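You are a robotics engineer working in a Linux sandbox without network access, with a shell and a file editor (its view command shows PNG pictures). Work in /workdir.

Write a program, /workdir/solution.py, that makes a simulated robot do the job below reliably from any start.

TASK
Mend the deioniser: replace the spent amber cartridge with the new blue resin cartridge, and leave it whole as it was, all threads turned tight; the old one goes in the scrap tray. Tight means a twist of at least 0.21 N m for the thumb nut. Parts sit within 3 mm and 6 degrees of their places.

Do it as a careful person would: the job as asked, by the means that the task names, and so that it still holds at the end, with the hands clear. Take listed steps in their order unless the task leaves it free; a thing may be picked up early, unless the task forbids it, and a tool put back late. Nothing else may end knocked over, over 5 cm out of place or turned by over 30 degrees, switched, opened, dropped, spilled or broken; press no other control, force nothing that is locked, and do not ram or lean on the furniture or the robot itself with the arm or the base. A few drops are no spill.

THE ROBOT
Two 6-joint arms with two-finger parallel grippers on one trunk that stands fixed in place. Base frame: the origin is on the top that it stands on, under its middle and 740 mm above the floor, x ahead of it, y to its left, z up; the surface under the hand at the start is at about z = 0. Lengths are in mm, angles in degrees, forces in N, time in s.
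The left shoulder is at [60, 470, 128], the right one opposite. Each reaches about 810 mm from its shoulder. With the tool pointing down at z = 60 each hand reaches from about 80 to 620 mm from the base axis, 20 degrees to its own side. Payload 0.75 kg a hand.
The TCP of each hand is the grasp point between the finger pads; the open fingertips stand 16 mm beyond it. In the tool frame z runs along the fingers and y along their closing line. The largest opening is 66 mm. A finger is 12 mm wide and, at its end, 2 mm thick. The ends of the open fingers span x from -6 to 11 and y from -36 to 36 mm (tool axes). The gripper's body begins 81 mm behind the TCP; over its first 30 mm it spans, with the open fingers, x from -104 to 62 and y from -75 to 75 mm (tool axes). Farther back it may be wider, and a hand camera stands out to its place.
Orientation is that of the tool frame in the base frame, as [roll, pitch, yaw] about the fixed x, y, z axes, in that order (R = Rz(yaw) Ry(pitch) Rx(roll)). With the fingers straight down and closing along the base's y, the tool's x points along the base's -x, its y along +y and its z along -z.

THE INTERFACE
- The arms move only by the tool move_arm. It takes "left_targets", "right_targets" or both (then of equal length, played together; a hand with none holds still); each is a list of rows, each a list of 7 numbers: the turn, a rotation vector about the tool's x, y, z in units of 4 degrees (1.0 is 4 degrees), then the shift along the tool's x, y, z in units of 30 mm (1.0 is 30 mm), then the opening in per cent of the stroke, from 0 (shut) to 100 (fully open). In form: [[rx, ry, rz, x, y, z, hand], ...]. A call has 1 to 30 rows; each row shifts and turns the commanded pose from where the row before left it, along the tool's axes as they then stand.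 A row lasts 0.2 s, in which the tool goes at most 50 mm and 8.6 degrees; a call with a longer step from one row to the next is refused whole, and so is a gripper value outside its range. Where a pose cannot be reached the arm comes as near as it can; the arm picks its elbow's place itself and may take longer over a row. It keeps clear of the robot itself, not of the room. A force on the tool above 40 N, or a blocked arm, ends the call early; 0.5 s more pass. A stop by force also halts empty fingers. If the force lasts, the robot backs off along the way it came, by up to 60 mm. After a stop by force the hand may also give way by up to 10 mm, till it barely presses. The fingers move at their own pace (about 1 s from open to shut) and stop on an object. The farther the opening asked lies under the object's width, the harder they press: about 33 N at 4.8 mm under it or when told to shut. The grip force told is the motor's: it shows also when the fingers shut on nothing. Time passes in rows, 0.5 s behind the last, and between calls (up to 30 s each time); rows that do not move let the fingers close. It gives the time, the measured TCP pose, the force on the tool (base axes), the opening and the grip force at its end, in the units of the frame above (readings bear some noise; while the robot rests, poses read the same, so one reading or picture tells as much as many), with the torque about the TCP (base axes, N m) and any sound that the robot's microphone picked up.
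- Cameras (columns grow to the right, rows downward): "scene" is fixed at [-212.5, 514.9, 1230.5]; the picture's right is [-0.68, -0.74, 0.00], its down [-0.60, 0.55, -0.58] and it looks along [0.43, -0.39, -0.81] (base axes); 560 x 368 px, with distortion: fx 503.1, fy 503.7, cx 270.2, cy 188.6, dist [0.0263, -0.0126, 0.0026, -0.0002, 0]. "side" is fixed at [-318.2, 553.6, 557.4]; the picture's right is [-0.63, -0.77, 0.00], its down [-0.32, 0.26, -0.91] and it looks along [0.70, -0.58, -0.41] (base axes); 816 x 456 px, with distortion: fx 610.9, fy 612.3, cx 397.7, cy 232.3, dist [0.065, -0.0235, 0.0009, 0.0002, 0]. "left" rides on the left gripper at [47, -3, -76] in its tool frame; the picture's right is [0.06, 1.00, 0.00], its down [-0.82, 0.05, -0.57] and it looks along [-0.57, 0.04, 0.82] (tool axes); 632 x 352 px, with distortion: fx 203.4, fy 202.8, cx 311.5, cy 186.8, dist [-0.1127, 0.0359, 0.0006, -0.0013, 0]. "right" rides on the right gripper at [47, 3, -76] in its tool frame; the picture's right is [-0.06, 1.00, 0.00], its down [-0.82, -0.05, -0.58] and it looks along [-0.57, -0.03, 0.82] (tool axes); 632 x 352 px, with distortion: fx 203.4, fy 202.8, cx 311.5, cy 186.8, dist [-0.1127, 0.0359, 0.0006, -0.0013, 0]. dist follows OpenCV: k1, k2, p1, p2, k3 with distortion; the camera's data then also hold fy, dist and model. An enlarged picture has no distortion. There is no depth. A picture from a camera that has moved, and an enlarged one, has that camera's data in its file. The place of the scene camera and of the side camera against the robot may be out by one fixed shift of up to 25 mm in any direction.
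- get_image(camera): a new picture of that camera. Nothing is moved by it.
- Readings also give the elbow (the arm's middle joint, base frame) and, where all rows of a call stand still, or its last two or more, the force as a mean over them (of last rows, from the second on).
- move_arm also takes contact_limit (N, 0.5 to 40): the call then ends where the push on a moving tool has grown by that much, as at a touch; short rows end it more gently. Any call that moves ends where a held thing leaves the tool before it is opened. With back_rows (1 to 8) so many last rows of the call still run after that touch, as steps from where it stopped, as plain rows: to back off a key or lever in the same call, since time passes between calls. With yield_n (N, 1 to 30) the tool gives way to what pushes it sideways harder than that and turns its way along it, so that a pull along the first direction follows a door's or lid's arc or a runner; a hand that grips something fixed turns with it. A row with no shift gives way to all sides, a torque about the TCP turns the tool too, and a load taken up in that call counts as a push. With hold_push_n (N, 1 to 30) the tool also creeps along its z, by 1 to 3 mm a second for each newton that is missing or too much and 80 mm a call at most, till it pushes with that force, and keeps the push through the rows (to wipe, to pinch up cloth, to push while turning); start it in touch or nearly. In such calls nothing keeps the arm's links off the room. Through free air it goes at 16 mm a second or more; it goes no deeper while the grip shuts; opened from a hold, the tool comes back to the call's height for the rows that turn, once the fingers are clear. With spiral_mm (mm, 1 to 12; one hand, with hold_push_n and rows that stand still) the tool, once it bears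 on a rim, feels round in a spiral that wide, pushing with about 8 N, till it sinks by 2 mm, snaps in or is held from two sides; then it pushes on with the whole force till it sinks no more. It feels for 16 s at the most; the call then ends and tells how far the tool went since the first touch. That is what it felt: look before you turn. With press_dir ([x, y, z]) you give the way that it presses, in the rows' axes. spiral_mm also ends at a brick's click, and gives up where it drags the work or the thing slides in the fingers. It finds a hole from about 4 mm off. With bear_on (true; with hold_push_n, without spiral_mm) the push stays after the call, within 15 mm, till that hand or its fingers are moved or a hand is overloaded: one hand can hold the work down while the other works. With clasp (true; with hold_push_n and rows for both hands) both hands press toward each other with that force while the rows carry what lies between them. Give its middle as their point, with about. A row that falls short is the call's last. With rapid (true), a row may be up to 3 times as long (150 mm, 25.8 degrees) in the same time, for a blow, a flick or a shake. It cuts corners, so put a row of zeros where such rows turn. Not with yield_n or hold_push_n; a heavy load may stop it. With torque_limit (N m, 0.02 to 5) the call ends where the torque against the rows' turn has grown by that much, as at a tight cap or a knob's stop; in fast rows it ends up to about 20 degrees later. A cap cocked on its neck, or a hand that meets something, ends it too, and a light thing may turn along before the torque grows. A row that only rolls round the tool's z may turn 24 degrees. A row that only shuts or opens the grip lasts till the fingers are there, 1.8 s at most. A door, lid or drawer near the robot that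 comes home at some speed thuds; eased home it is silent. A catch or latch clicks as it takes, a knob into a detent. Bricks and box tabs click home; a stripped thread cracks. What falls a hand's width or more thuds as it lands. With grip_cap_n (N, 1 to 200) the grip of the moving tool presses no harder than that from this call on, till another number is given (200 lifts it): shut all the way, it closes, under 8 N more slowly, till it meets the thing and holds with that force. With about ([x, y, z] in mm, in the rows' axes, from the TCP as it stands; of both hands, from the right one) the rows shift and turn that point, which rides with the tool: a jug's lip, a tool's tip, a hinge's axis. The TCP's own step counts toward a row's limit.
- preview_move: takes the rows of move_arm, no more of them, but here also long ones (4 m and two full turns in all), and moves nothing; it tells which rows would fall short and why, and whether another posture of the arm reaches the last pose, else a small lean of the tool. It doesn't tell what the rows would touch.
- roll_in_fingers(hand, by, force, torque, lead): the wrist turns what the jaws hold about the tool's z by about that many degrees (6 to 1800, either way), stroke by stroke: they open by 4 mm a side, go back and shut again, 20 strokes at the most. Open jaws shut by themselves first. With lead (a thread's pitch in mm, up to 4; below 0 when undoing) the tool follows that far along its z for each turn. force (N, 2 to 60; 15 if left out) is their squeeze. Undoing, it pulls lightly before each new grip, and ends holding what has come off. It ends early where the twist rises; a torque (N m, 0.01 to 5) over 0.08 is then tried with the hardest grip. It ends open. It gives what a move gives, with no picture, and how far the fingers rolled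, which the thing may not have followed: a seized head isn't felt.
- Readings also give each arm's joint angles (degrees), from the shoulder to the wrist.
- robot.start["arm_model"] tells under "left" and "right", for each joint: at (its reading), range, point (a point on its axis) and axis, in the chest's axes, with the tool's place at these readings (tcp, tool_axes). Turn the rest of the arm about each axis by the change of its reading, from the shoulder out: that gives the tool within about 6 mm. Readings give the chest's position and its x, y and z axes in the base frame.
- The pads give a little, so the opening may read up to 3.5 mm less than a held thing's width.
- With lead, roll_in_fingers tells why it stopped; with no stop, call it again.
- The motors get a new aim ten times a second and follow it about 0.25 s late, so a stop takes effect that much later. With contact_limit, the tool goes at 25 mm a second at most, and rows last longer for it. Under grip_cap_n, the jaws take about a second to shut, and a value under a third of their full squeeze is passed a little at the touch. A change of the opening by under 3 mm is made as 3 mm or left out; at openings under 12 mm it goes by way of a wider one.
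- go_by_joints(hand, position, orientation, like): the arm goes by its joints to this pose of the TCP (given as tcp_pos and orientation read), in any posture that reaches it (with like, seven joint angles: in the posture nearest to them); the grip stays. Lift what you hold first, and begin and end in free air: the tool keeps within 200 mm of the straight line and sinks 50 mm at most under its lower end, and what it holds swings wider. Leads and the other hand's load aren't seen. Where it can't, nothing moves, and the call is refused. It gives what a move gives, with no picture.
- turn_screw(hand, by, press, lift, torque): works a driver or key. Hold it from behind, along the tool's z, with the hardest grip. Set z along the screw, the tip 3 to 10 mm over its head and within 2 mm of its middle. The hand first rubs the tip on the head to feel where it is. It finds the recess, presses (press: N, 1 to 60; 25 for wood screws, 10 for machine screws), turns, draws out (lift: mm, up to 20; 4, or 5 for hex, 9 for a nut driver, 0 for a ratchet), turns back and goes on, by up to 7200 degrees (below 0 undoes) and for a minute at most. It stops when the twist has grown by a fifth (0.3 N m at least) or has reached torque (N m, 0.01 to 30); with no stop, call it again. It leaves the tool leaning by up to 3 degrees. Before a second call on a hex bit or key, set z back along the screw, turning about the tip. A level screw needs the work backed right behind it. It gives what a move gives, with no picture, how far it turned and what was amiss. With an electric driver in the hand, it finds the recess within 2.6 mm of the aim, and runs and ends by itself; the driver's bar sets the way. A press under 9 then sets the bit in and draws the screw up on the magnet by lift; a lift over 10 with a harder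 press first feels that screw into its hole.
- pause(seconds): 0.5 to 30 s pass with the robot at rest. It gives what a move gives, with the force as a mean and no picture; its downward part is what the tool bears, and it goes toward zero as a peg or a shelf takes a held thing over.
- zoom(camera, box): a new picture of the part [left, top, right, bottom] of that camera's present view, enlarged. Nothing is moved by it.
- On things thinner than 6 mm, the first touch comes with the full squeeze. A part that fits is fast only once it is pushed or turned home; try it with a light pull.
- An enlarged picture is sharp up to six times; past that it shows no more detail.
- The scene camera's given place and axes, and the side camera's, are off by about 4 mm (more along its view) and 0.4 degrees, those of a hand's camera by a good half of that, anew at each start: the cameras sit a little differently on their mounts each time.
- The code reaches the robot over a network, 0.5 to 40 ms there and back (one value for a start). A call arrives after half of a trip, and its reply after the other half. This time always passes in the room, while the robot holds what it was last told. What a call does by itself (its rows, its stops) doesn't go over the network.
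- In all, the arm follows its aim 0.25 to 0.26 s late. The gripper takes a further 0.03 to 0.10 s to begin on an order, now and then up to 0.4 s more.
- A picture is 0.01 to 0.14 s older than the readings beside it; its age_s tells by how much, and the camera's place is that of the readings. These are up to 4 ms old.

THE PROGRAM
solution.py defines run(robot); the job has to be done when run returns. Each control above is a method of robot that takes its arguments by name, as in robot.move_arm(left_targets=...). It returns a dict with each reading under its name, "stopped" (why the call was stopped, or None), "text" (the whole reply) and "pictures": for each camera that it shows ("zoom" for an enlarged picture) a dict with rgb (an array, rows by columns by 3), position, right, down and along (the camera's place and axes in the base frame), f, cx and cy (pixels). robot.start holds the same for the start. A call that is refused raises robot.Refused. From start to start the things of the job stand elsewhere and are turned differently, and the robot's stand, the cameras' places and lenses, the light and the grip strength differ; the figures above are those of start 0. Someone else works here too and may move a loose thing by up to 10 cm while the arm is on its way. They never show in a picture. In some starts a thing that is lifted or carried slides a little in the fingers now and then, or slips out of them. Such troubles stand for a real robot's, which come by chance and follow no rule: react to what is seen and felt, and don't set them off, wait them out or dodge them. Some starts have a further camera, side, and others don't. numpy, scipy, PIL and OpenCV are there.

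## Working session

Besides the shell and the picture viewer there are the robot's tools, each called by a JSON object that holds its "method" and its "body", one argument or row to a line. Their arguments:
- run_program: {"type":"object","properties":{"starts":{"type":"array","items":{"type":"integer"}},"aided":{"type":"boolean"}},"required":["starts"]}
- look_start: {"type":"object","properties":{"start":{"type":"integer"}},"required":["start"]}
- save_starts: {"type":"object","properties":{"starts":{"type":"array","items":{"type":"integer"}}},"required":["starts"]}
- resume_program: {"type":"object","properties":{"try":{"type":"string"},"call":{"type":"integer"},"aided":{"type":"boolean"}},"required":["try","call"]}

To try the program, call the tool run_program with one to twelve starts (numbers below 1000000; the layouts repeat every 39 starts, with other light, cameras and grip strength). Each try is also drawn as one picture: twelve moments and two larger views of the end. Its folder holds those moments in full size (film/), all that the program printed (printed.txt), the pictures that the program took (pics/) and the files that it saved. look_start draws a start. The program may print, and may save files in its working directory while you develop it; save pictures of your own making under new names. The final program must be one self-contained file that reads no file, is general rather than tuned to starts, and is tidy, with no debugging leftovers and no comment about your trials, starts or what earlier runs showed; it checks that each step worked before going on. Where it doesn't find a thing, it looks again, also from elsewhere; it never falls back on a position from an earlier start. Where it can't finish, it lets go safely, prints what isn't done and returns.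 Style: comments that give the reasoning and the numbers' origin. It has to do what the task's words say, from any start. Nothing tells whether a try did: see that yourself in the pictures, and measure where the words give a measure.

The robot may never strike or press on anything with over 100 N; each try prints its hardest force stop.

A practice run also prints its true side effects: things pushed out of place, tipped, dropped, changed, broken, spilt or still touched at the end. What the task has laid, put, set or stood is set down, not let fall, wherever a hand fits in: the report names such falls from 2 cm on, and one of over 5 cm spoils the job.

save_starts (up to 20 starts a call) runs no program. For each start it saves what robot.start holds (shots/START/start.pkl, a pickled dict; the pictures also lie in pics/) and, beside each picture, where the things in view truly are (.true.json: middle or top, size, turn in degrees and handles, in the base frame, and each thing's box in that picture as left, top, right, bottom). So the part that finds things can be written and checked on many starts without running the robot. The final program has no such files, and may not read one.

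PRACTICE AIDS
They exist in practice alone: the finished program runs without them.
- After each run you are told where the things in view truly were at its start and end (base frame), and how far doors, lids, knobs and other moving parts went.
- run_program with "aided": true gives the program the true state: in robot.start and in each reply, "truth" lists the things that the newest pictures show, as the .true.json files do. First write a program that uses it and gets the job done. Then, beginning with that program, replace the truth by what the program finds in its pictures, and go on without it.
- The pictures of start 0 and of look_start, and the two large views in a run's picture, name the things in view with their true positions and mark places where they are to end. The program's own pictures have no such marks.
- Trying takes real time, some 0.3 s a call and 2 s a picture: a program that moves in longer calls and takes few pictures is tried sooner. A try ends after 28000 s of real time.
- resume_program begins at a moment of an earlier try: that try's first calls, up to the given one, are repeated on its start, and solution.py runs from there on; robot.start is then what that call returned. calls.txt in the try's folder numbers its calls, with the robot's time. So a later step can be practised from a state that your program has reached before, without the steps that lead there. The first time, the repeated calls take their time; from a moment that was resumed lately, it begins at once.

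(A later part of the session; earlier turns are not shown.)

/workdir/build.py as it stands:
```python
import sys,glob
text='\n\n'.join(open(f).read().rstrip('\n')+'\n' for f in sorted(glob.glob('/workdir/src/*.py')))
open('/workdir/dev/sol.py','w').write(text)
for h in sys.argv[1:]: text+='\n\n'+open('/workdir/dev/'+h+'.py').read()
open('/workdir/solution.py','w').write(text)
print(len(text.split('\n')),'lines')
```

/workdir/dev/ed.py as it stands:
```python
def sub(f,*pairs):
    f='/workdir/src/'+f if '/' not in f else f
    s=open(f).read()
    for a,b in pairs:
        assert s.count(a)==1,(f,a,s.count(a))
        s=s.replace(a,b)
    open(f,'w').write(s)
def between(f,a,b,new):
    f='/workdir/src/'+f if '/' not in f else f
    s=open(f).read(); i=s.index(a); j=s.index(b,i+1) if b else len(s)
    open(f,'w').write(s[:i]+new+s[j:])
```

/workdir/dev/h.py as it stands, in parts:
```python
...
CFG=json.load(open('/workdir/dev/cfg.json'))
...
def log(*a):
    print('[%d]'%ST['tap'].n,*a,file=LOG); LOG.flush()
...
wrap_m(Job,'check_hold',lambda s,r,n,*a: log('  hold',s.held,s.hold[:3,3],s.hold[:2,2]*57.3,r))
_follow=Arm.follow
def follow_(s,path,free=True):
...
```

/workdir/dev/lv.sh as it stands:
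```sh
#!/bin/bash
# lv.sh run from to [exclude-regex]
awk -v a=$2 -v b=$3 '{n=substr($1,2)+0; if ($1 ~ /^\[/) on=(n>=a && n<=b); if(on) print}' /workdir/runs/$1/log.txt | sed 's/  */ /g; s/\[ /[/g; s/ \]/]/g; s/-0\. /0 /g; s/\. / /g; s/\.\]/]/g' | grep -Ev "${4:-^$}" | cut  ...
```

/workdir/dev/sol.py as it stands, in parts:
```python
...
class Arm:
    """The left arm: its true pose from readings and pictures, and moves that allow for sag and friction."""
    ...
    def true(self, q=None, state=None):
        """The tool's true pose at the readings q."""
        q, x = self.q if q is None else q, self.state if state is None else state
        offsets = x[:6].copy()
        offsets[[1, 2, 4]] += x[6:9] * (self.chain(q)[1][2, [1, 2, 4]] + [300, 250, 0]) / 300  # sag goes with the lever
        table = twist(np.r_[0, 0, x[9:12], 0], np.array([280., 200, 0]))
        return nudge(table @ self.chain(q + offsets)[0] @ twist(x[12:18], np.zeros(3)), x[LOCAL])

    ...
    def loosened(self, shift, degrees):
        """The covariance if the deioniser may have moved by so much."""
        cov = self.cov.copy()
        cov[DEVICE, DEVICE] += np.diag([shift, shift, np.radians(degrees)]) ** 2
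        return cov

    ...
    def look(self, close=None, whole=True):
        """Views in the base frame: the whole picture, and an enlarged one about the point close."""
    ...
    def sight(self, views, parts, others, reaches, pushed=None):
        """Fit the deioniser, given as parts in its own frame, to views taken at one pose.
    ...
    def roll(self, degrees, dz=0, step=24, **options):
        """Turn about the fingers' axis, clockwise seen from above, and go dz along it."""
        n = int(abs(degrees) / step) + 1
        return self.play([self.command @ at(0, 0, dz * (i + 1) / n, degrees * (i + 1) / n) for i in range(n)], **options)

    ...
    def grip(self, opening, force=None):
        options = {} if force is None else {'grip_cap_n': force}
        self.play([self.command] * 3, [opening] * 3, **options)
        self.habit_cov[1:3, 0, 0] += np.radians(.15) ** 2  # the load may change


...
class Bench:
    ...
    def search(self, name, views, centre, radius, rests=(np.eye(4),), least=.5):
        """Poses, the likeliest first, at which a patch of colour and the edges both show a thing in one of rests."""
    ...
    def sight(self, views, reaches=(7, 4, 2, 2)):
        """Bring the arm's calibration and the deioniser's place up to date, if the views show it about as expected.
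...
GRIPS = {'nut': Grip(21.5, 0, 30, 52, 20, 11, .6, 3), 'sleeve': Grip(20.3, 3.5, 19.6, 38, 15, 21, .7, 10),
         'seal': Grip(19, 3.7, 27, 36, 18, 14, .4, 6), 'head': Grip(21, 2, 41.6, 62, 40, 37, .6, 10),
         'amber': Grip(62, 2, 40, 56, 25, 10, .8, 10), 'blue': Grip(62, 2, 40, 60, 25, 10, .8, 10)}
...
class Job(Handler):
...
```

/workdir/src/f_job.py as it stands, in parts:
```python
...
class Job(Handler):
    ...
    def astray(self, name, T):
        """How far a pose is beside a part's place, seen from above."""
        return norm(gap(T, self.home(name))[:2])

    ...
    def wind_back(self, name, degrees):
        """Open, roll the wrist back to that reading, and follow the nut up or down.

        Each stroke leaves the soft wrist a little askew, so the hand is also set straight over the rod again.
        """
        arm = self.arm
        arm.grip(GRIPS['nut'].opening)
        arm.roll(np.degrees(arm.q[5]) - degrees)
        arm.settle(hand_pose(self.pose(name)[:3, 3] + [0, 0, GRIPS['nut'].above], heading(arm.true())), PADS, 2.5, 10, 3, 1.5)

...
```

View /workdir/v/g.png

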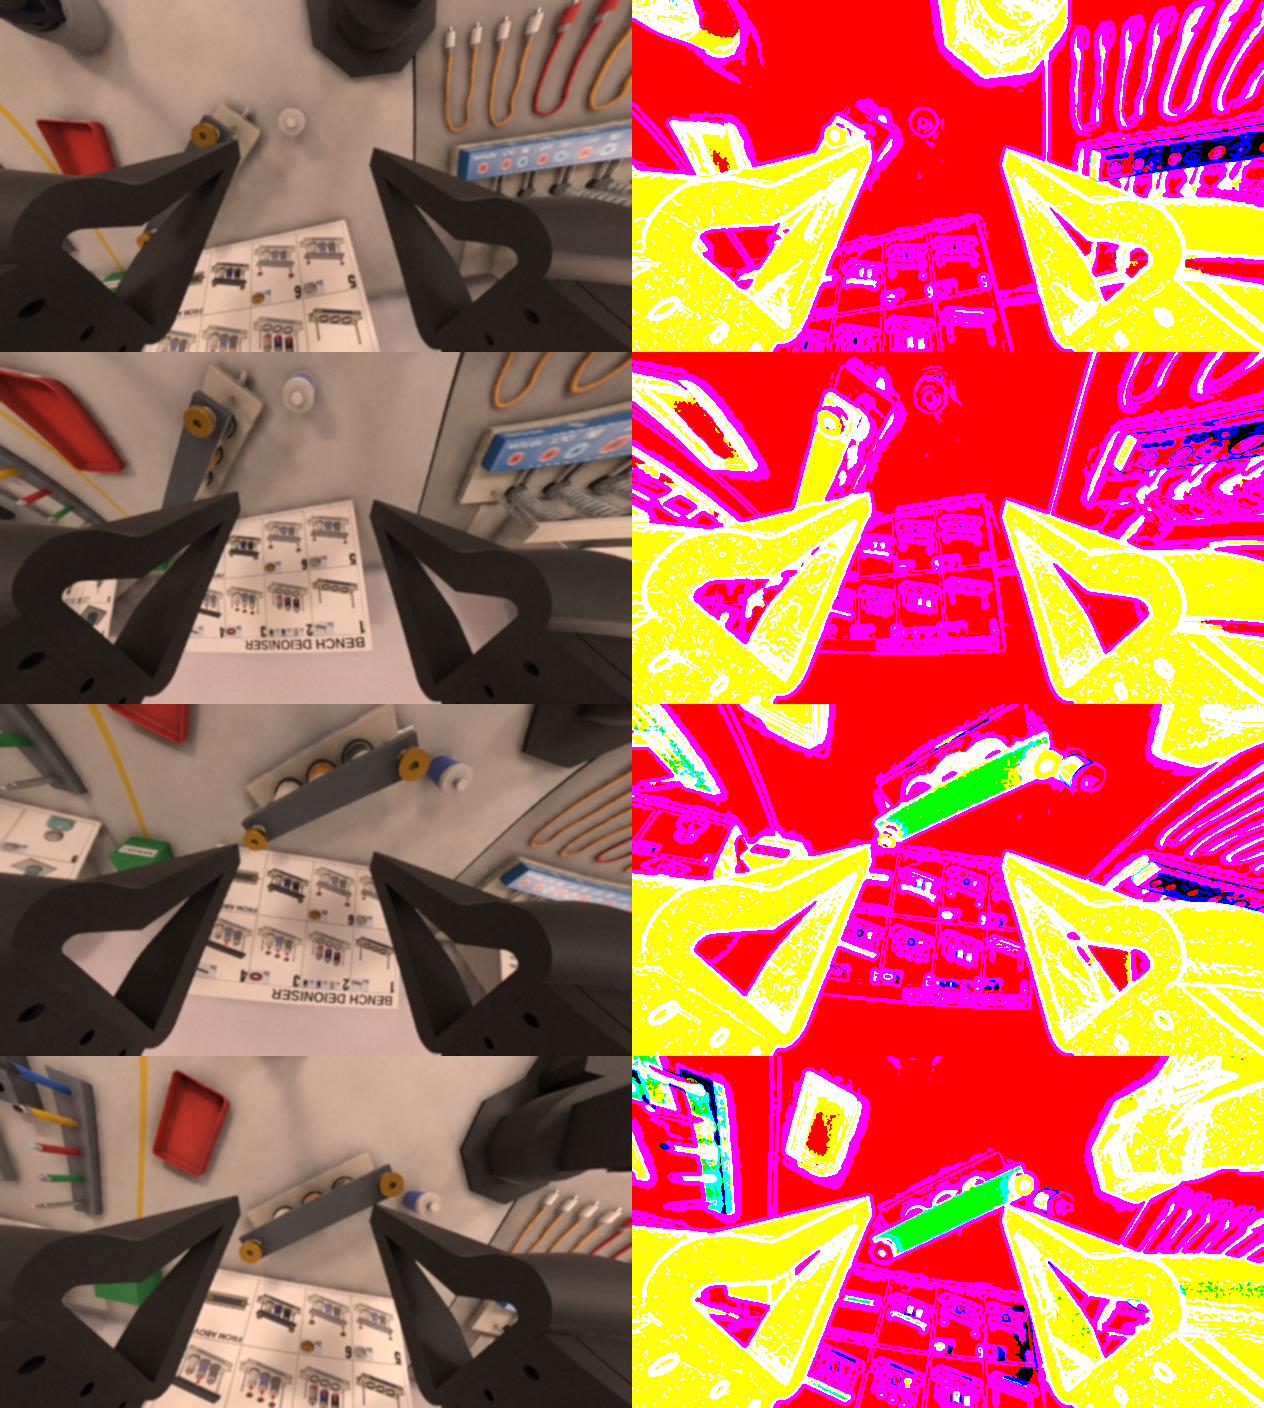

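```bash
cd /workdir/dev && cat > t17.py <<'E'
import glob,cv2,numpy as np,collections
np.set_printoptions(precision=2,suppress=True,linewidth=200)
def old(rgb):
    pixels=rgb.reshape(-1,3)[::7]; level=pixels.mean(1)
    plain=(np.ptp(pixels,axis=1)<.25*level)&(level>np.percentile(level,55))
    return np.median(pixels[plain] if plain.any() else pixels,0)
def new(rgb):
    pixels=rgb.reshape(-1,3)[::7]; level=pixels.mean(1)
    bright=pixels[level>=np.percentile(level,55)]
    b=bright/np.median(bright,0)
    return np.median(bright[np.ptp(b,axis=1)<=.2*b.mean(1)],0)
for d in sorted(glob.glob('/workdir/runs/06[146]_*')+glob.glob('/workdir/runs/07[45]_*')):
    row=[d.split('/')[-1]]
    for cam in ('left','scene','side'):
        fs=sorted(glob.glob(d+f'/pics/*{cam}.png'))[::2]
        if not fs: continue
        I=[cv2.imread(f)[...,::-1].astype(float) for f in fs]
        O,N=np.array([old(i) for i in I]),np.array([new(i) for i in I])
        h=N/N.mean(1,keepdims=True)
        row+=[cam[:2],np.median(h,0),'sp %.2f'%abs(h-np.median(h,0)).max(),'d %.2f'%abs(O/N-1).max()]
    print(*row)
E
python t17.py
```

```text
061_start40 le [1.13 1.   0.87] sp 0.02 d 0.30 sc [1.09 1.01 0.9 ] sp 0.00 d 0.01 si [1.11 0.99 0.91] sp 0.00 d 0.01
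061_start44 le [1.05 1.01 0.94] sp 0.02 d 0.01 sc [1.02 0.99 0.98] sp 0.00 d 0.00 si [1.01 0.99 1.  ] sp 0.00 d 0.00
061_start47 le [1.03 1.01 0.96] sp 0.01 d 0.01 sc [1.06 0.99 0.95] sp 0.00 d 0.00 si [1.05 0.99 0.96] sp 0.00 d 0.01
061_start48 le [1.06 1.   0.93] sp 0.01 d 0.02 sc [1.03 1.01 0.96] sp 0.00 d 0.00 si [1.05 1.   0.94] sp 0.00 d 0.00
061_start49 le [1.03 1.01 0.96] sp 0.01 d 0.01 sc [1.05 1.01 0.94] sp 0.01 d 0.01 si [1.03 1.   0.97] sp 0.00 d 0.00
061_start50 le [0.99 1.02 0.98] sp 0.01 d 0.01 sc [1.09 1.01 0.91] sp 0.00 d 0.01 si [1.04 1.   0.96] sp 0.00 d 0.00
061_start51 le [1.01 1.01 0.97] sp 0.01 d 0.01 sc [1.04 0.99 0.97] sp 0.00 d 0.01 si [1.06 0.99 0.95] sp 0.00 d 0.00
061_start52 le [1.11 1.   0.89] sp 0.02 d 0.15 sc [1.12 0.99 0.89] sp 0.00 d 0.03 si [1.09 1.   0.91] sp 0.00 d 0.02
061_start53 le [1.07 1.01 0.92] sp 0.01 d 0.02 sc [1.07 1.01 0.91] sp 0.00 d 0.00 si [1.11 0.98 0.91] sp 0.00 d 0.02
061_start54 le [1.05 1.01 0.94] sp 0.01 d 0.04 sc [1.06 1.01 0.93] sp 0.00 d 0.01 si [1.06 0.99 0.94] sp 0.00 d 0.01
061_start55 le [1.06 1.   0.93] sp 0.01 d 0.01 sc [1.05 0.99 0.95] sp 0.00 d 0.01 si [1. 1. 1.] sp 0.00 d 0.01
061_start56 le [1.05 1.01 0.94] sp 0.02 d 0.01 sc [1.08 1.01 0.9 ] sp 0.00 d 0.00 si [1.01 1.01 0.98] sp 0.00 d 0.00
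064_start57 le [1.06 1.   0.94] sp 0.02 d 0.02 sc [1.1  0.98 0.91] sp 0.00 d 0.01 si [1.04 1.01 0.95] sp 0.00 d 0.00
064_start58 le [1.05 1.   0.95] sp 0.02 d 0.02 sc [1.02 1.   0.98] sp 0.00 d 0.01 si [1.06 1.   0.93] sp 0.00 d 0.00
064_start59 le [1.08 0.99 0.93] sp 0.02 d 0.01 sc [1.04 1.   0.96] sp 0.00 d 0.00 si [1.05 0.98 0.97] sp 0.00 d 0.00
064_start60 le [1.06 1.   0.94] sp 0.01 d 0.01 sc [1.04 0.99 0.96] sp 0.00 d 0.01 si [1.03 0.99 0.98] sp 0.00 d 0.01
064_start61 le [1.05 1.   0.95] sp 0.02 d 0.03 sc [1.05 1.01 0.94] sp 0.00 d 0.00 si [1.04 1.   0.96] sp 0.00 d 0.01
064_start62 le [1.05 0.99 0.96] sp 0.01 d 0.01 sc [1.03 1.   0.97] sp 0.00 d 0.01 si [1.05 0.98 0.96] sp 0.00 d 0.00
064_start63 le [1.04 1.01 0.95] sp 0.01 d 0.01 sc [1.02 1.01 0.97] sp 0.00 d 0.00 si [1.06 0.99 0.95] sp 0.00 d 0.01
064_start65 le [1.04 1.01 0.95] sp 0.03 d 0.01 sc [1.03 1.   0.96] sp 0.00 d 0.00 si [1.04 1.   0.96] sp 0.00 d 0.00
064_start66 le [1.06 1.   0.94] sp 0.02 d 0.02 sc [1.1  0.98 0.92] sp 0.00 d 0.01 si [1.06 0.99 0.95] sp 0.00 d 0.01
064_start67 le [1.04 1.   0.97] sp 0.01 d 0.01 sc [1.06 1.   0.94] sp 0.00 d 0.01 si [1.06 0.99 0.95] sp 0.00 d 0.00
064_start68 le [1.07 1.01 0.92] sp 0.02 d 0.03 sc [1.06 0.97 0.97] sp 0.00 d 0.00 si [1.08 0.98 0.93] sp 0.00 d 0.01
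064_start70 le [1.06 1.   0.95] sp 0.01 d 0.01 sc [1.04 0.99 0.97] sp 0.00 d 0.01 si [1.07 1.   0.94] sp 0.00 d 0.00
066_start101 le [1.07 0.99 0.94] sp 0.01 d 0.05 sc [1.04 0.99 0.98] sp 0.00 d 0.00 si [1.02 1.   0.98] sp 0.00 d 0.00
066_start102 le [1.06 1.02 0.91] sp 0.02 d 0.07 sc [1.1 1.  0.9] sp 0.00 d 0.01 si [1.12 0.99 0.89] sp 0.00 d 0.02
066_start103 le [1.08 1.02 0.9 ] sp 0.01 d 0.15 sc [1.13 0.99 0.88] sp 0.00 d 0.02 si [1.09 1.01 0.9 ] sp 0.00 d 0.04
066_start104 le [1.03 1.02 0.95] sp 0.02 d 0.03 sc [1.04 1.01 0.95] sp 0.00 d 0.00 si [0.96 1.01 1.03] sp 0.00 d 0.01
074_start105 le [1.03 1.02 0.95] sp 0.01 d 0.01 sc [1.05 1.01 0.93] sp 0.00 d 0.00 si [1.04 0.99 0.97] sp 0.00 d 0.00
074_start106 le [1.08 1.02 0.9 ] sp 0.03 d 0.05 sc [1.08 1.02 0.9 ] sp 0.00 d 0.01 si [1.08 1.01 0.91] sp 0.00 d 0.01
074_start107 le [1.1 1.  0.9] sp 0.01 d 0.12 sc [1.12 1.   0.89] sp 0.00 d 0.05 si [1.06 1.   0.94] sp 0.00 d 0.00
074_start108 le [1.07 0.99 0.93] sp 0.02 d 0.03 sc [1.06 1.   0.94] sp 0.00 d 0.01 si [1.09 0.99 0.92] sp 0.00 d 0.00
074_start109 le [1.07 1.01 0.92] sp 0.02 d 0.04 sc [1.07 1.   0.93] sp 0.00 d 0.01 si [1.04 0.99 0.97] sp 0.00 d 0.00
074_start110 le [1.   1.03 0.98] sp 0.01 d 0.01 sc [1.01 1.02 0.97] sp 0.00 d 0.00 si [1.04 1.01 0.95] sp 0.00 d 0.01
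074_start111 le [1.02 1.01 0.97] sp 0.02 d 0.01 sc [1.05 0.99 0.96] sp 0.00 d 0.00 si [1. 1. 1.] sp 0.00 d 0.00
074_start112 le [1.01 1.   0.99] sp 0.01 d 0.00 sc [1.03 1.   0.97] sp 0.00 d 0.00 si [1.07 0.98 0.95] sp 0.00 d 0.01
074_start113 le [1.06 1.   0.93] sp 0.03 d 0.01 sc [1.01 0.99 1.  ] sp 0.00 d 0.00 si [1.08 1.01 0.91] sp 0.00 d 0.02
074_start114 le [1.06 1.01 0.93] sp 0.01 d 0.03 sc [1.07 0.99 0.94] sp 0.00 d 0.00 si [1.06 1.   0.95] sp 0.00 d 0.01
074_start115 le [1.03 1.   0.97] sp 0.02 d 0.01 sc [1.03 0.99 0.98] sp 0.01 d 0.01 si [1.05 0.99 0.96] sp 0.00 d 0.00
074_start116 le [1.03 1.01 0.95] sp 0.05 d 0.00 sc [1.03 0.99 0.98] sp 0.00 d 0.01 si [1.05 1.01 0.94] sp 0.00 d 0.00
075_start106 le [1.08 1.02 0.9 ] sp 0.02 d 0.04 sc [1.08 1.02 0.9 ] sp 0.00 d 0.01 si [1.08 1.01 0.91] sp 0.00 d 0.01
075_start108 le [1.07 0.99 0.93] sp 0.01 d 0.02 sc [1.06 1.   0.94] sp 0.00 d 0.01 si [1.09 0.99 0.92] sp 0.00 d 0.00
075_start111 le [1.02 1.01 0.97] sp 0.01 d 0.01 sc [1.05 0.99 0.96] sp 0.00 d 0.00 si [1. 1. 1.] sp 0.00 d 0.00
075_start115 le [1.03 1.   0.97] sp 0.02 d 0.01 sc [1.03 1.   0.97] sp 0.00 d 0.01 si [1.05 0.99 0.96] sp 0.00 d 0.00
075_start116 le [1.04 1.01 0.95] sp 0.05 d 0.02 sc [1.03 0.99 0.98] sp 0.00 d 0.00 si [1.05 1.01 0.94] sp 0.00 d 0.00
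075_start117 le [1.08 1.01 0.92] sp 0.02 d 0.06 sc [1.09 0.99 0.92] sp 0.00 d 0.01 si [1.06 0.99 0.95] sp 0.00 d 0.01
075_start118 le [1.17 0.98 0.85] sp 0.02 d 0.21 sc [1.04 0.99 0.96] sp 0.00 d 0.00 si [1.09 0.98 0.94] sp 0.00 d 0.01
075_start119 le [0.98 1.01 1.01] sp 0.01 d 0.01 sc [1.01 0.99 1.  ] sp 0.00 d 0.01 si [1.01 0.98 1.  ] sp 0.00 d 0.00
075_start120 le [1.06 1.01 0.93] sp 0.01 d 0.01 sc [1.01 0.99 0.99] sp 0.00 d 0.01 si [1.06 0.99 0.95] sp 0.00 d 0.01
075_start121 le [1.08 1.01 0.91] sp 0.02 d 0.04 sc [1.1  0.99 0.91] sp 0.00 d 0.01 si [1.03 1.   0.97] sp 0.00 d 0.00
075_start122 le [1.11 1.   0.89] sp 0.01 d 0.18 sc [1.13 1.   0.86] sp 0.00 d 0.12 si [1.16 0.99 0.85] sp 0.00 d 0.52
075_start123 le [1.05 1.   0.95] sp 0.02 d 0.01 sc [1.07 0.98 0.95] sp 0.00 d 0.01 si [1.06 0.99 0.94] sp 0.00 d 0.00
```

```bash
cd /workdir/dev && python - <<'E'
from ed import *
between('b_vis.py',"        if grey is None:","        self.grey, self.zoom",'''        if grey is None:  # most of what is bright is table
            pixels = rgb.reshape(-1, 3)[::7]
            bright = pixels[pixels.mean(1) >= np.percentile(pixels.mean(1), 55)]
            balanced = bright / np.median(bright, 0)
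            grey = np.median(bright[np.ptp(balanced, axis=1) <= .2 * balanced.mean(1)], 0)
''')
E
cd .. && python build.py h; dev/lv.sh 075_start120 590 740 "sight|ex nut" | head -120
```

```text
1974 lines
[590] seated nut 1 True [-0.1 0 0.2 -0.4 0.3 0]
[590] == STEP 14 run_down nut 2
[591] travel [227.8 109.7 63.4] roll -72 r 397 err [-2.3 -3 -0.9 -0.2 0.1 -0.3]
[598] settle True 3 [-0.3 -0.2 0.2] [0.1 -0.1 -0.2] 
[600] plunge 19.1 of 17.0 n2 Fz 2.0 z 19.5
[602] grip 0 20 w 28.4 19.3 dev [16.6 -100.9 20.4]
[606] hold nut 2 [-1 0.2 20.1] [0 -0.2] True
[608] travel [360 117.5 170.1] roll 134 r 462 err [0.3 2.9 -1.2 0.4 0.1 0.2]
[610] hold nut 2 [-1.1 0.3 21.3] [0.4 -0.2] True
[611] settle True 0 [-0.1 0.5 -1.4] [0.3 -0.1 0] terr [-12.1 -11.3 1.4]
[617] plunge 8.3 of 11.9 n6 Fz 7.3 z 153.4
[618] grip 0 20 w 28.4 18.8 dev [103.7 -1.1 153.3]
[620] roll 133 q7 -1.0 M 0.07 F [3.5 -4 0.2] dev [106.5 -2.6 153.9] 
[622] roll 133 q7 -133.5 M 0.07 F [-2.7 3.9 -2.8] dev [106.4 -3.7 155] 
[625] plunge 5.8 of -6.0 n2 Fz -2.5 z 161.2
[625] catches False
[628] travel [360.3 117.3 171.2] roll 134 r 463 err [0.6 1.2 0.3 0.3 -0.4 0.5]
[630] hold nut 2 [-1.1 0.2 21.6] [1 -0.1] True
[633] settle True 2 [0.2 0.1 1.7] [-0.2 0 0.3] terr [-12.9 -12.3 2.4]
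[638] plunge 5.8 of 8.9 n5 Fz 8.9 z 153.1
[639] grip 0 20 w 28.4 19.2 dev [98.4 -2.8 153.1]
[641] roll 133 q7 -0.4 M 0.07 F [0.5 -0.2 -0.9] dev [98.1 -2.8 153.4] 
[643] roll 133 q7 -132.7 M 0.04 F [0.3 -1.6 -0.4] dev [98.1 -0.9 152.6] 
[646] plunge 5.6 of -6.0 n2 Fz 0.0 z 158.2
[646] catches False
[649] travel [360.4 117.4 171.4] roll 134 r 463 err [-0.7 0.1 -2 0.3 0.3 0.4]
[651] hold nut 2 [-1.2 0.1 21.7] [1.5 -0.1] True
[653] settle True 1 [0.1 -0.4 -0.2] [0 -0.1 1.1] terr [-13.1 -11.9 2.3]
[658] plunge 11.7 of 10.8 n5 Fz 6.0 z 149.4
[659] grip 0 20 w 28.4 19.4 dev [99.5 1.1 149.4]
[661] roll 132 q7 -1.5 M 0.06 F [-1.5 1.3 -0.8] dev [100.1 0.9 151] 
[663] roll 132 q7 -133.3 M 0.06 F [1.8 -1.1 -1.7] dev [100.1 1.3 151.7] 
[667] plunge 6.0 of -6.0 n3 Fz -3.5 z 157.8
[667] catches False
[670] travel [360.5 117.4 171.4] roll 134 r 463 err [0.1 -0.4 2.6 0 0 0.4]
[672] hold nut 2 [-1.1 0.3 21] [1.5 -0] True
[673] settle True 0 [0.3 -0.2 0.2] [-0.1 0 -0.1] terr [-12.3 -11.9 1.8]
[680] plunge 8.7 of 10.3 n7 Fz 7.4 z 151.2
[682] travel [360.8 117.3 170.8] roll 134 r 463 err [-2.3 -0.2 -2.1 0.2 0.1 -0.1]
[684] hold nut 2 [-1.9 0.5 19] [11.7 0] True
[684] XX g run_down fit_over <run_path>.Trouble: the nut 2 is not held as it was
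[685] TRUTH deioniser [286 176 67] y-52 t0| carbon ca [250 222 64] y-52 t0| blue resi [286 176 64] y-38 t0| fine filt [321 130 64] y-52 t0| deioniser [286 175 105] y-52 t
[687] grip 0 None w 28.4 19.9 dev [93 10 172.8]
[690] travel [177.6 108.6 39] roll 41 r 379 err [-0.8 -1.6 2 -0.2 0.1 -0]
[691] hold nut 2 [-1.9 0.2 18.2] [11.8 -0.1] True
[695] plunge 7.0 of 14.1 n3 Fz 10.6 z 19.3
[699] travel [178.3 108.3 63.4] roll 41 r 380 err [-0.1 -1.2 -0.7 0.2 -0.1 -0.1]
[707] settle True 4 [0.2 -0.6 0.4] [-0.2 -0.3 -0.2] 
[709] plunge 16.2 of 16.9 n2 Fz 2.1 z 22.2
[711] grip 0 20 w 28.6 17.0 dev [-16.1 -138.3 22.3]
[715] hold nut 2 [-0.3 -0.2 22.2] [0.1 0.1] True
[717] travel [360.5 117.7 172.2] roll 133 r 462 err [2.2 1.3 -0.6 0.5 -0.2 0.6]
[719] hold nut 2 [-0.3 0.1 22.2] [0.2 0.2] True
[728] settle False 8 [-0.8 -0.3 0.2] [-1 0.1 1.5] terr [-11.9 -11.7 1.2]
[729] settle True 1 [0 0.5 -1.3] [-0.9 0 3.1] terr [-12.5 -11.5 0.7]
[734] plunge 7.3 of 11.8 n5 Fz 7.5 z 155.2
[736] travel [360.8 117.6 172.2] roll 133 r 463 err [1.1 1.3 0.6 0.2 -0.2 0.2]
[738] hold nut 2 [-0.4 0.2 21.9] [0.7 0.2] True
```

```bash
cd /workdir && dev/lv.sh 075_start123 111 245 "ex nut" | head -90; grep -n "TRUTH" runs/075_start123/log.txt | cut -c1-600
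```

```text
[111] == STEP 2 take_off nut 2
[114] travel [171.9 107.1 186.4] roll -127 r 379 err [0.6 0.7 3.4 -0.5 0 -0.4]
[117] sight [0.4 -1.7 0.9 -0.1 -0.1 0.1] sc 0.91/602 L0.89 True 
[118] settle True 0 [-0.7 -0.4 -1] [0 0.4 0.4] 
[120] plunge 19.7 of 18.2 n2 Fz -0.6 z 143.0
[122] grip 0 200 w 28.2 33.2 dev [100.4 2.5 143.1]
[124] roll -132 q7 2.1 M -0.09 F [-1.6 2.2 0.6] dev [98.4 -2.8 143.5] 
[126] roll -132 q7 133.2 M -0.07 F [0.8 -7.9 -7.1] dev [103.7 -3.9 143.8] 
[130] settle True 1 [-0.2 -0.9 0.6] [0.1 0.4 1.1] 
[131] grip 0 20 w 28.4 18.8 dev [100.9 -1.7 144.6]
[133] roll -135 q7 -1.4 M -0.07 F [-1.6 0.4 1.5] dev [99.5 -4.6 144.9] 
[135] roll -135 q7 133.6 M -0.07 F [0.7 -5.2 -4.5] dev [102 -4 145.5] 
[139] settle True 1 [0 -1.1 0.6] [0.2 0.2 0.9] 
[140] grip 0 20 w 28.5 19.0 dev [100.7 -1.5 146.3]
[142] roll -135 q7 -1.2 M -0.09 F [-3.4 5.7 1.2] dev [98.7 -5 146.7] 
[144] roll -135 q7 133.1 M -0.12 F [1.5 -6.2 0] dev [102.6 -4.1 147.3] 
[148] settle True 1 [-1.5 0.9 -0.4] [1 0.2 1.7] 
[149] grip 0 20 w 28.4 19.4 dev [100.9 0.1 147.6]
[151] roll -135 q7 -0.9 M -0.10 F [-4 7 2.5] dev [97.5 -5.3 148] 
[153] roll -135 q7 134.6 M -0.11 F [0.4 -7.7 -1.8] dev [103.9 -6.9 148.6] 
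[157] settle True 1 [0.9 -0.6 -0.5] [0.5 0.4 1.2] 
[158] grip 0 20 w 28.4 18.1 dev [100.8 -1.5 148.2]
[160] roll -135 q7 -1.2 M -0.08 F [-5.4 10.2 2] dev [96.8 -6.4 149] 
[162] roll -135 q7 133.3 M -0.11 F [-1.5 -8.4 -6.4] dev [104 -9.1 149.2] 
[166] settle True 1 [-1.1 -0.7 -0.2] [0 -0.1 -0.1] 
[167] grip 0 20 w 26.5 18.9 dev [100.5 -0.4 147.9]
[169] !! stopped in row 4 (left hand): the held thing left the tool; the commanded pose is now the measured one ['stopped in row 4 (left hand): the held thing left the to
[169] roll -135 q7 -61.1 M 0.00 F [0 -0.5 1.2] dev [89.6 12.9 148] stopped in row 4 (left hand): the held thing left the tool; the commanded pose is now the measured one 
[173] settle True 2 [1 -2.2 0.9] [-0.5 -0.1 -0.1] 
[174] grip 0 20 w 27.9 19.0 dev [100.3 -2.7 148.2]
[176] roll -133 q7 1.0 M -0.07 F [-4.3 10 5.8] dev [95.4 -9.3 149.2] 
[178] ## MOVED deioniser base [201 207 67] [198 210 67] -114.0 0
[178] roll -133 q7 134.0 M -0.15 F [-1.9 -7.3 1] dev [106.4 -17 149.4] 
[182] settle True 1 [-0.9 -1 1.2] [0.3 0.1 0.5] 
[183] !! stopped in row 1 (left hand): the held thing left the tool; the commanded pose is now the measured one ['stopped in row 1 (left hand): the held thing left the to
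[183] grip 0 20 w 0.0 11.9 dev [98.7 3.7 149.4]
[184] XX g take_off unscrew stroke close_on <run_path>.Trouble: the nut 2 is not between the fingers
[185] TRUTH deioniser [197 210 67] y-114 t0| carbon ca [221 263 64] y-114 t0| blue resi [372 330 42] y122 t0| fine filt [174 157 64] y-114 t0| deioniser [197 210 105] y-1
[189] travel [171.7 105 192.3] roll -142 r 381 err [-4.6 3.2 -1 0.9 0.9 -0.5]
[192] sight [-9.1 7 0 0.1 0.1 -4.8] sc 0.91/700 L0.88 True first 0.20/125 moved [-6.9 5 -4.8]
[194] settle True 1 [0.6 0.5 -0.3] [-0.2 0 0] 
[196] plunge 18.6 of 17.5 n2 Fz -0.9 z 149.2
[198] grip 0 200 w 28.5 33.3 dev [100.8 0.1 149.2]
[200] roll -140 q7 -6.1 M -0.10 F [-1 1.7 0] dev [100.3 -1.2 149.5] 
[202] roll -140 q7 133.8 M -0.06 F [2.4 -4.8 0.2] dev [101.7 -0.5 149.8] 
[205] settle True 0 [0.3 1.2 1.5] [-0.1 0.5 0] 
[206] grip 0 20 w 28.4 18.2 dev [100.7 0.6 149.8]
[208] roll -134 q7 -1.3 M -0.11 F [-0.6 -0.2 1.4] dev [100.2 -1.5 149.9] 
[210] roll -134 q7 132.7 M -0.04 F [1.6 -3 -0.5] dev [101.9 -0.8 150.2] 
[214] settle True 1 [-0.2 -0.2 -0.6] [0.2 0.2 0.3] 
[215] grip 0 20 w 28.4 19.2 dev [100.4 0.1 152.7]
[217] roll -135 q7 -0.5 M -0.06 F [-1.2 -1.4 3.1] dev [100.3 -0.8 152.8] 
[219] roll -135 q7 133.8 M -0.04 F [1.3 -1.4 -2.2] dev [101 -0.9 152.8] 
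[224] plunge 7.2 of -6.0 n4 Fz -2.1 z 160.0
[226] hold nut 2 [-0.6 -0.1 22.1] [-0.8 -0.1] True
[227] travel [295.7 97.2 42.1] roll 132 r 441 err [-4 5.3 -2.3 0.2 0.2 -0.6]
[228] hold nut 2 [-0.5 -0.1 21.9] [-1.1 -0.1] True
[238] plunge 19.8 of 25.3 n9 Fz 8.7 z 21.4
[241] == STEP 3 take_off sleeve 1
[242] travel [242.1 297.6 170.2] roll 138 r 250 err [0.6 3.5 4.1 0.8 -0.3 0]
[245] sight [-1.4 1 0.2 0.1 0 -0] sc 0.93/315 L0.91 True 
[245] ex sleeve 1 [0.2 -0.3 0 0 0 -0] sc 1.00/147 L0.99 
100:[185] TRUTH deioniser [197. 210.  67.] y-114 t0| carbon ca [221. 263.  64.] y-114 t0| blue resi [372. 330.  42.] y122 t0| fine filt [174. 157.  64.] y-114 t0| deioniser [197. 210. 105.] y-114 t0| pressure  [238. 301. 118.] y-114 t0| pressure  [157. 119. 118.] y-114 t0| thumb nut [315. 392.   8.] y-166 t0| thumb nut [157. 119. 136.] y58 t0| spent amb [197. 210.  64.] y-114 t0| spent tra [216. -51.   4.] y-127 tNone| scrap tra [216. -51.  12.] y-127 t0| sonde bod [ 340. -480.   38.] y-90 t0| battery [ 248. -355.   30.] y-90 t0| sealing r [ 215. -480.   16.] y-90 t0| battery [ 202. -355.   30
```

```bash
cd /workdir && dev/lv.sh 075_start120 738 836 "sight|ex nut" | head -60; python - <<'E'
import re,glob,numpy as np
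D=[]
for d in sorted(glob.glob('/workdir/runs/07[45]_*')+glob.glob('/workdir/runs/06[14]_*')):
    step=-1; row={}
    for l in open(d+'/log.txt'):
        m=re.search(r'== STEP (\d+)',l)
        if m: step=int(m[1])
        m=re.search(r'roll (-?\d+) q7 (-?[\d.]+) .*dev \[(.*?)\]',l)
        if m and step in (1,2,13,14) and abs(float(m[2]))>100:
            p=np.array(m[3].split(),float); e=np.hypot(abs(p[0])-100,p[1]); row.setdefault(step,[]).append(e); D.append(e)
    bad={k:np.round(v,1).tolist() for k,v in row.items() if max(v)>4.5}
    if bad: print(d.split('/')[-1],bad)
print(np.percentile(D,[50,75,90,95,99]))
E
```

```text
[738] hold nut 2 [-0.4 0.2 21.9] [0.7 0.2] True
[741] settle True 2 [-0.4 0.4 1.7] [0.2 0.4 -0.9] terr [-11.2 -12.1 0.5]
[745] plunge 3.8 of 8.8 n4 Fz 8.6 z 155.5
[747] travel [360.9 117.7 171.8] roll 133 r 463 err [0.5 -1.3 -0.7 -0.1 0 -0.4]
[749] hold nut 2 [-0.4 0.3 21.8] [0.9 0.2] True
[752] settle True 2 [0 0.2 0.6] [0 0.2 -0.2] terr [-11.1 -11.2 0.3]
[759] plunge 8.4 of 10.0 n7 Fz 8.4 z 151.8
[760] grip 0 20 w 28.6 17.1 dev [99.8 0.7 151.8]
[762] roll 133 q7 -1.1 M 0.08 F [0.6 -1.6 -2.1] dev [100 0.6 151.9] 
[764] roll 133 q7 -133.3 M 0.09 F [-0.8 1.3 -3.2] dev [99.6 0.6 151.6] 
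[768] plunge -0.0 of -6.0 n3 Fz -12.6 z 151.6
[769] catches True
[771] settle True 0 [-0.5 -0.2 -0.9] [0.5 -0.4 -0] 
[772] grip 0 20 w 28.6 19.0 dev [99.9 0.8 152.1]
[774] roll 134 q7 0.8 M 0.08 F [-1.8 1.3 0.4] dev [99.8 0.6 151.8] 
[776] roll 134 q7 -133.1 M 0.12 F [1.9 -2.2 0.5] dev [99.7 0.8 151.5] 
[779] settle True 0 [-0.5 -0.7 -2] [0.4 -0.5 -0] 
[780] grip 0 20 w 28.6 19.2 dev [99.7 1 152.2]
[782] roll 134 q7 0.8 M 0.10 F [-0.7 1 1] dev [100.1 0.6 152] 
[784] roll 134 q7 -133.3 M 0.10 F [-0.7 -0.4 0.1] dev [99.5 0.6 151.6] 
[788] settle True 1 [-0.5 -0.5 0.9] [0.2 0 -0.4] 
[789] grip 0 20 w 28.8 17.6 dev [99 1.7 148.3]
[791] roll 134 q7 0.8 M 0.05 F [2 -3.3 -0.4] dev [100.8 0.7 147.9] 
[793] roll 134 q7 -133.6 M 0.12 F [-0.6 -0.3 0.6] dev [99.1 0 147.4] 
[796] settle True 0 [0 -0.1 -1] [-0.1 -0.2 0] 
[797] grip 0 20 w 28.6 18.5 dev [100.3 0.7 149.3]
[799] roll 134 q7 1.0 M 0.08 F [-0.2 0.2 0.9] dev [99.7 0.6 149.3] 
[801] roll 134 q7 -133.0 M 0.13 F [0.7 -1.8 -2.1] dev [100 0.8 149] 
[805] settle True 1 [-0.3 0 -1.2] [-0.3 0.1 0.6] 
[806] grip 0 20 w 28.6 18.7 dev [100.1 0.5 148]
[808] roll 134 q7 0.4 M 0.10 F [0.7 -0.7 1.5] dev [99.7 0.4 147.6] 
[810] roll 134 q7 -133.1 M 0.10 F [-1.9 1.6 0] dev [99.8 0.9 147.3] 
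[813] settle True 0 [-0.3 -0.5 -1.3] [-0.3 -0.1 0] 
[814] grip 0 20 w 28.6 18.3 dev [100.4 0.3 147.9]
[816] roll 134 q7 1.2 M 0.12 F [-0.1 1.5 -0.2] dev [99.4 0.3 147.6] 
[818] roll 134 q7 -132.9 M 0.08 F [1.1 -0.6 -0.8] dev [100.2 1.2 147.2] 
[822] settle True 1 [0.1 0.3 -0.6] [-0.1 -0.2 0.9] 
[823] grip 0 20 w 29.0 19.0 dev [99.8 1 145.7]
[825] roll 134 q7 0.8 M 0.09 F [-1.5 1.9 -5] dev [100.4 0.7 145.3] 
[827] roll 134 q7 -132.2 M 0.12 F [0.8 -1.1 0.5] dev [99.6 0.4 144.7] 
[833] seated nut 2 True [0.1 0 0.5 -0.4 -0.2 -0]
[833] == STEP 15 tighten_both
[835] travel [359.2 106.6 187] roll 134 r 470 err [0.6 0.4 0 0.2 0 0]
074_start106 {13: [4.7, 1.0]}
074_start109 {2: [4.9, 5.1, 5.9, 6.6, 3.5, 1.8, 3.6, 3.8, 2.8]}
074_start111 {14: [6.9, 1.4, 1.5, 1.5, 1.2, 1.3, 1.6, 1.3]}
074_start115 {2: [1.2, 0.7, 0.7, 0.4, 0.9, 4.3, 6.2, 5.8, 6.0], 14: [7.2, 8.2, 4.9, 4.6, 5.3, 5.4, 4.8, 4.3]}
074_start116 {2: [1.3, 1.3, 1.2, 1.5, 1.8, 4.3, 4.6, 5.5, 6.2]}
075_start120 {14: [7.4, 2.1, 1.3, 0.7, 0.9, 0.8, 0.9, 0.8, 0.9, 1.2, 0.6]}
075_start123 {2: [5.4, 4.5, 4.9, 7.9, 9.9, 18.2, 1.8, 2.1, 1.3]}
[1.00498756 1.41597693 1.88679623 2.29430402 5.3544429 ]
```

```bash
cd /workdir && dev/lv.sh 075_start120 606 760 "ex nut|roll|grip|hold|travel" | head -60; ls runs/075_start120/pics | grep png | tail -32 | tr '\n' ' '
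```

```text
[610] sight [0.5 -0.4 0 0 0 -0] sc 0.90/349 L0.87 True 
[611] settle True 0 [-0.1 0.5 -1.4] [0.3 -0.1 0] terr [-12.1 -11.3 1.4]
[617] plunge 8.3 of 11.9 n6 Fz 7.3 z 153.4
[625] plunge 5.8 of -6.0 n2 Fz -2.5 z 161.2
[625] catches False
[630] sight [0.1 -0.2 0.1 0 0 -0] sc 0.89/325 L0.85 True 
[633] settle True 2 [0.2 0.1 1.7] [-0.2 0 0.3] terr [-12.9 -12.3 2.4]
[638] plunge 5.8 of 8.9 n5 Fz 8.9 z 153.1
[646] plunge 5.6 of -6.0 n2 Fz 0.0 z 158.2
[646] catches False
[651] sight [0.3 -0.3 0 0 0 -0] sc 0.89/302 L0.85 True 
[653] settle True 1 [0.1 -0.4 -0.2] [0 -0.1 1.1] terr [-13.1 -11.9 2.3]
[658] plunge 11.7 of 10.8 n5 Fz 6.0 z 149.4
[667] plunge 6.0 of -6.0 n3 Fz -3.5 z 157.8
[667] catches False
[672] sight [0 -0.2 0.1 0 0 -0] sc 0.91/312 L0.88 True 
[673] settle True 0 [0.3 -0.2 0.2] [-0.1 0 -0.1] terr [-12.3 -11.9 1.8]
[680] plunge 8.7 of 10.3 n7 Fz 7.4 z 151.2
[684] XX g run_down fit_over <run_path>.Trouble: the nut 2 is not held as it was
[685] TRUTH deioniser [286 176 67] y-52 t0| carbon ca [250 222 64] y-52 t0| blue resi [286 176 64] y-38 t0| fine filt [321 130 64] y-52 t0| deioniser [286 175 105] y-52 t
[695] plunge 7.0 of 14.1 n3 Fz 10.6 z 19.3
[707] settle True 4 [0.2 -0.6 0.4] [-0.2 -0.3 -0.2] 
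[709] plunge 16.2 of 16.9 n2 Fz 2.1 z 22.2
[719] sight [-0.1 0.1 0.1 0 0 -0] sc 0.91/366 L0.89 True 
[728] settle False 8 [-0.8 -0.3 0.2] [-1 0.1 1.5] terr [-11.9 -11.7 1.2]
[729] settle True 1 [0 0.5 -1.3] [-0.9 0 3.1] terr [-12.5 -11.5 0.7]
[734] plunge 7.3 of 11.8 n5 Fz 7.5 z 155.2
[738] sight [0.2 0 0.1 0 0 -0] sc 0.89/326 L0.85 True 
[741] settle True 2 [-0.4 0.4 1.7] [0.2 0.4 -0.9] terr [-11.2 -12.1 0.5]
[745] plunge 3.8 of 8.8 n4 Fz 8.6 z 155.5
[749] sight [0 0.1 0.1 0 0 -0] sc 0.89/308 L0.85 True 
[752] settle True 2 [0 0.2 0.6] [0 0.2 -0.2] terr [-11.1 -11.2 0.3]
[759] plunge 8.4 of 10.0 n7 Fz 8.4 z 151.8
658_zoom.png 661_left.png 662_zoom.png 682_left.png 683_zoom.png 703_left.png 704_zoom.png 725_left.png 726_zoom.png 737_left.png 738_zoom.png 739_scene.png 745_zoom.png 755_left.png 756_zoom.png 767_zoom.png 769_zoom.png 772_left.png 773_zoom.png 792_left.png 793_zoom.png 803_left.png 804_zoom.png 889_left.png 890_zoom.png 895_left.png 896_zoom.png 923_left.png 924_zoom.png 943_left.png 944_zoom.png 965_left.png 
```

```bash
cd /workdir/dev && python - <<'E'
from ed import *
sub('f_job.py',("""        arm.grip(GRIPS['nut'].opening)
        arm.roll(np.degrees(arm.q[5]) - degrees)
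""","""        dragged = self.astray(name, arm.true()) > 3  # a centred stroke ends within 2 mm of the rod
        arm.grip(GRIPS['nut'].opening)
        arm.roll(np.degrees(arm.q[5]) - degrees)
        if dragged:
            arm.cov = arm.loosened(2, 1)
            self.sight(arm.look())
"""))
E
cd .. && python build.py h; echo '{"draw":1,"resume":"075_start123/step02.pkl","last":3}' > dev/cfg.json
```

```text
1978 lines
```

{"method": "resume_program", "body": {
  "try": "075_start123",
  "call": 111,
  "aided": true
}}

```text
start 123: the program ran to its end; ended at 299 s after 95 calls; force stops 0; side effects: none; picture: runs/076_start123/film.png
truly, at the start (base frame, mm): deioniser base middle [205.0, 205.0, 67.0], turned -109.0 degrees; carbon cartridge middle [224.0, 260.0, 64.0], turned -109.0 degrees; blue resin cartridge middle [372.0, 330.0, 42.0], turned 122.0 degrees; fine filter cartridge middle [186.0, 151.0, 64.0], turned -109.0 degrees; deioniser head middle [205.0, 205.0, 105.0], turned -109.0 degrees; pressure sleeve middle [238.0, 300.0, 118.0], turned -109.0 degrees; pressure sleeve middle [172.0, 111.0, 118.0], turned -109.0 degrees; thumb nut middle [238.0, 300.0, 131.0], turned -109.0 degrees; thumb nut middle [172.0, 111.0, 131.0], turned -109.0 degrees; spent amber cartridge middle [205.0, 205.0, 64.0], turned -109.0 degrees; spent tray top [216.0, -51.0, 4.0], turned -127.0 degrees; sonde body middle [340.0, -480.0, 38.0], turned -90.0 degrees; battery middle [248.0, -355.0, 30.0], turned -90.0 degrees; sealing ring middle [215.0, -480.0, 16.0], turned -90.0 degrees; battery middle [202.0, -355.0, 30.0], turned -90.0 degrees; seal rest middle [215.0, -480.0, 7.0], turned -90.0 degrees
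truly, at the end (base frame, mm): deioniser base middle [205.0, 205.0, 67.0], turned -109.0 degrees; carbon cartridge middle [224.0, 260.0, 64.0], turned -109.0 degrees; blue resin cartridge middle [372.0, 330.0, 42.0], turned 122.0 degrees; fine filter cartridge middle [186.0, 151.0, 64.0], turned -109.0 degrees; deioniser head middle [205.0, 206.0, 105.0], turned -109.0 degrees; pressure sleeve middle [238.0, 300.0, 118.0], turned -109.0 degrees; pressure sleeve middle [172.0, 111.0, 118.0], turned -109.0 degrees; thumb nut middle [315.0, 392.0, 8.0], turned -166.0 degrees; thumb nut middle [295.0, 97.0, 8.0], turned 104.0 degrees; spent amber cartridge middle [205.0, 205.0, 64.0], turned -109.0 degrees; spent tray top [216.0, -51.0, 4.0], turned -127.0 degrees; scrap tray middle [216.0, -51.0, 12.0], turned -127.0 degrees; leaflet middle [576.0, 178.0, 133.0], turned -88.0 degrees; sonde body middle [340.0, -480.0, 38.0], turned -90.0 degrees; battery middle [248.0, -355.0, 30.0], turned -90.0 degrees; sealing ring middle [215.0, -480.0, 16.0], turned -90.0 degrees
3@206 real 147 s cpu 3
```

```bash
cd /workdir && dev/lv.sh 076_start123 111 200 "ex nut" | head -50
```

```text
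[111] == STEP 2 take_off nut 2
[114] travel [171.9 107.1 186.4] roll -127 r 379 err [0.3 0 3.4 -0.4 0.2 -0.3]
[117] sight [0.5 -1.8 0.9 -0.1 -0.1 0.1] sc 0.91/610 L0.90 True 
[120] settle True 2 [-0.3 -0.1 -0.6] [-0.2 0.1 0] 
[122] plunge 17.2 of 17.7 n2 Fz 2.1 z 145.0
[124] grip 0 200 w 28.2 33.2 dev [100.3 1 145]
[126] roll -131 q7 2.5 M -0.09 F [-1.5 1.9 -1.1] dev [99.5 -1.4 145.5] 
[128] roll -131 q7 133.5 M -0.13 F [2.3 -4.2 0.3] dev [101.9 -0.8 146] 
[131] settle True 0 [0.6 0.9 -0.9] [0 0.4 0] 
[132] grip 0 20 w 28.4 18.9 dev [100.1 -0.9 146.1]
[134] roll -134 q7 -0.7 M -0.09 F [0.2 -0.4 0.1] dev [100.3 -0.8 146.4] 
[136] roll -134 q7 133.3 M -0.08 F [0.5 -1.2 -0.6] dev [100.2 -0.7 146.7] 
[139] settle True 0 [-0.3 0.3 -0.6] [0 0.7 0] 
[140] grip 0 20 w 28.5 18.8 dev [100.4 -0.9 146.9]
[142] roll -134 q7 -1.1 M -0.07 F [-0.1 -2.2 -0.5] dev [100.6 -0.7 147.2] 
[144] roll -134 q7 132.7 M -0.08 F [0.9 1.5 0.3] dev [100.4 -0.4 147.6] 
[147] settle True 0 [-0.2 -0.5 -0.5] [-0.2 0.7 0] 
[148] grip 0 20 w 28.5 18.6 dev [100.4 -0.2 147.8]
[150] roll -134 q7 -1.0 M -0.07 F [-0.6 1.3 -0.3] dev [100.1 -1.1 148.1] 
[152] roll -134 q7 132.8 M -0.06 F [1.6 -0.9 -0.6] dev [100.7 -0.7 148.4] 
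[155] settle True 0 [0.5 -0.6 -0.4] [-0.2 0.7 0] 
[156] grip 0 20 w 28.6 17.7 dev [100.5 -0.3 148.2]
[158] roll -134 q7 -1.2 M -0.09 F [0.1 -0.6 2.2] dev [99.9 -1 148.7] 
[160] roll -134 q7 132.9 M -0.07 F [0.6 -1.1 -0.3] dev [100.9 -0.8 148.7] 
[163] settle True 0 [0.2 0.2 0.1] [0.1 1.1 0] 
[164] grip 0 20 w 28.6 18.1 dev [100.5 -0.2 149.1]
[166] roll -134 q7 -1.3 M -0.06 F [-0.7 -0.8 0.5] dev [99.9 -1 149.4] 
[168] roll -134 q7 133.0 M -0.05 F [1.1 -3.5 0] dev [100.7 -0.9 149.3] 
[171] settle True 0 [0.8 -0.4 0.8] [0 1.2 0] 
[172] grip 0 20 w 28.8 18.0 dev [100 -1.4 149.3]
[174] roll -134 q7 -0.9 M -0.07 F [1.1 -3.1 0] dev [100.5 -0.6 149.5] 
[176] roll -134 q7 133.3 M -0.11 F [0.6 -1.6 -0.2] dev [99.9 -0.7 149.6] 
[180] settle True 1 [0.3 -0.6 0.8] [0.3 0.2 1.3] 
[181] grip 0 20 w 28.6 18.8 dev [100 -1.5 150.2]
[183] roll -135 q7 -1.6 M -0.10 F [0.6 -0.7 -4.5] dev [101.1 -0.1 150.3] 
[185] roll -135 q7 133.2 M -0.08 F [-1.4 1.7 0.5] dev [99.6 -0.4 150.5] 
[188] settle True 0 [-0.2 -0.4 0.6] [0.5 0.6 -0] 
[189] grip 0 20 w 28.5 17.8 dev [100.2 -0.5 151.5]
[191] roll -134 q7 -1.3 M -0.07 F [-0.5 1.8 -0.7] dev [99.9 -0.6 151.6] 
[193] roll -134 q7 132.6 M -0.01 F [-0.7 -1.5 0.9] dev [100.2 -0.7 152] 
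[196] plunge 6.3 of -6.0 n2 Fz -2.8 z 158.3
[198] hold nut 2 [-0.3 0 21.1] [-0.7 -0.4] True
[199] travel [295.5 86 41.1] roll 73 r 450 err [-0.3 -0.5 -0.9 0.4 0.3 -0.3]
[200] hold nut 2 [-0.2 0 21.4] [-0.8 -0.4] True
```

```bash
cd /workdir && python - <<'E'
import sys; sys.path.insert(0,'dev')
from ed import *
sub('/workdir/dev/h.py',("_follow=Arm.follow","""import sys
_astray=Job.astray
Job.astray=lambda s,*a: 9 if CFG.get('drag') and sys._getframe(1).f_code.co_name=='wind_back' else _astray(s,*a)
_follow=Arm.follow"""))
E
python build.py h; echo '{"draw":1,"resume":"075_start120/step01.pkl","last":3,"drag":1}' > dev/cfg.json
```

```text
1981 lines
```

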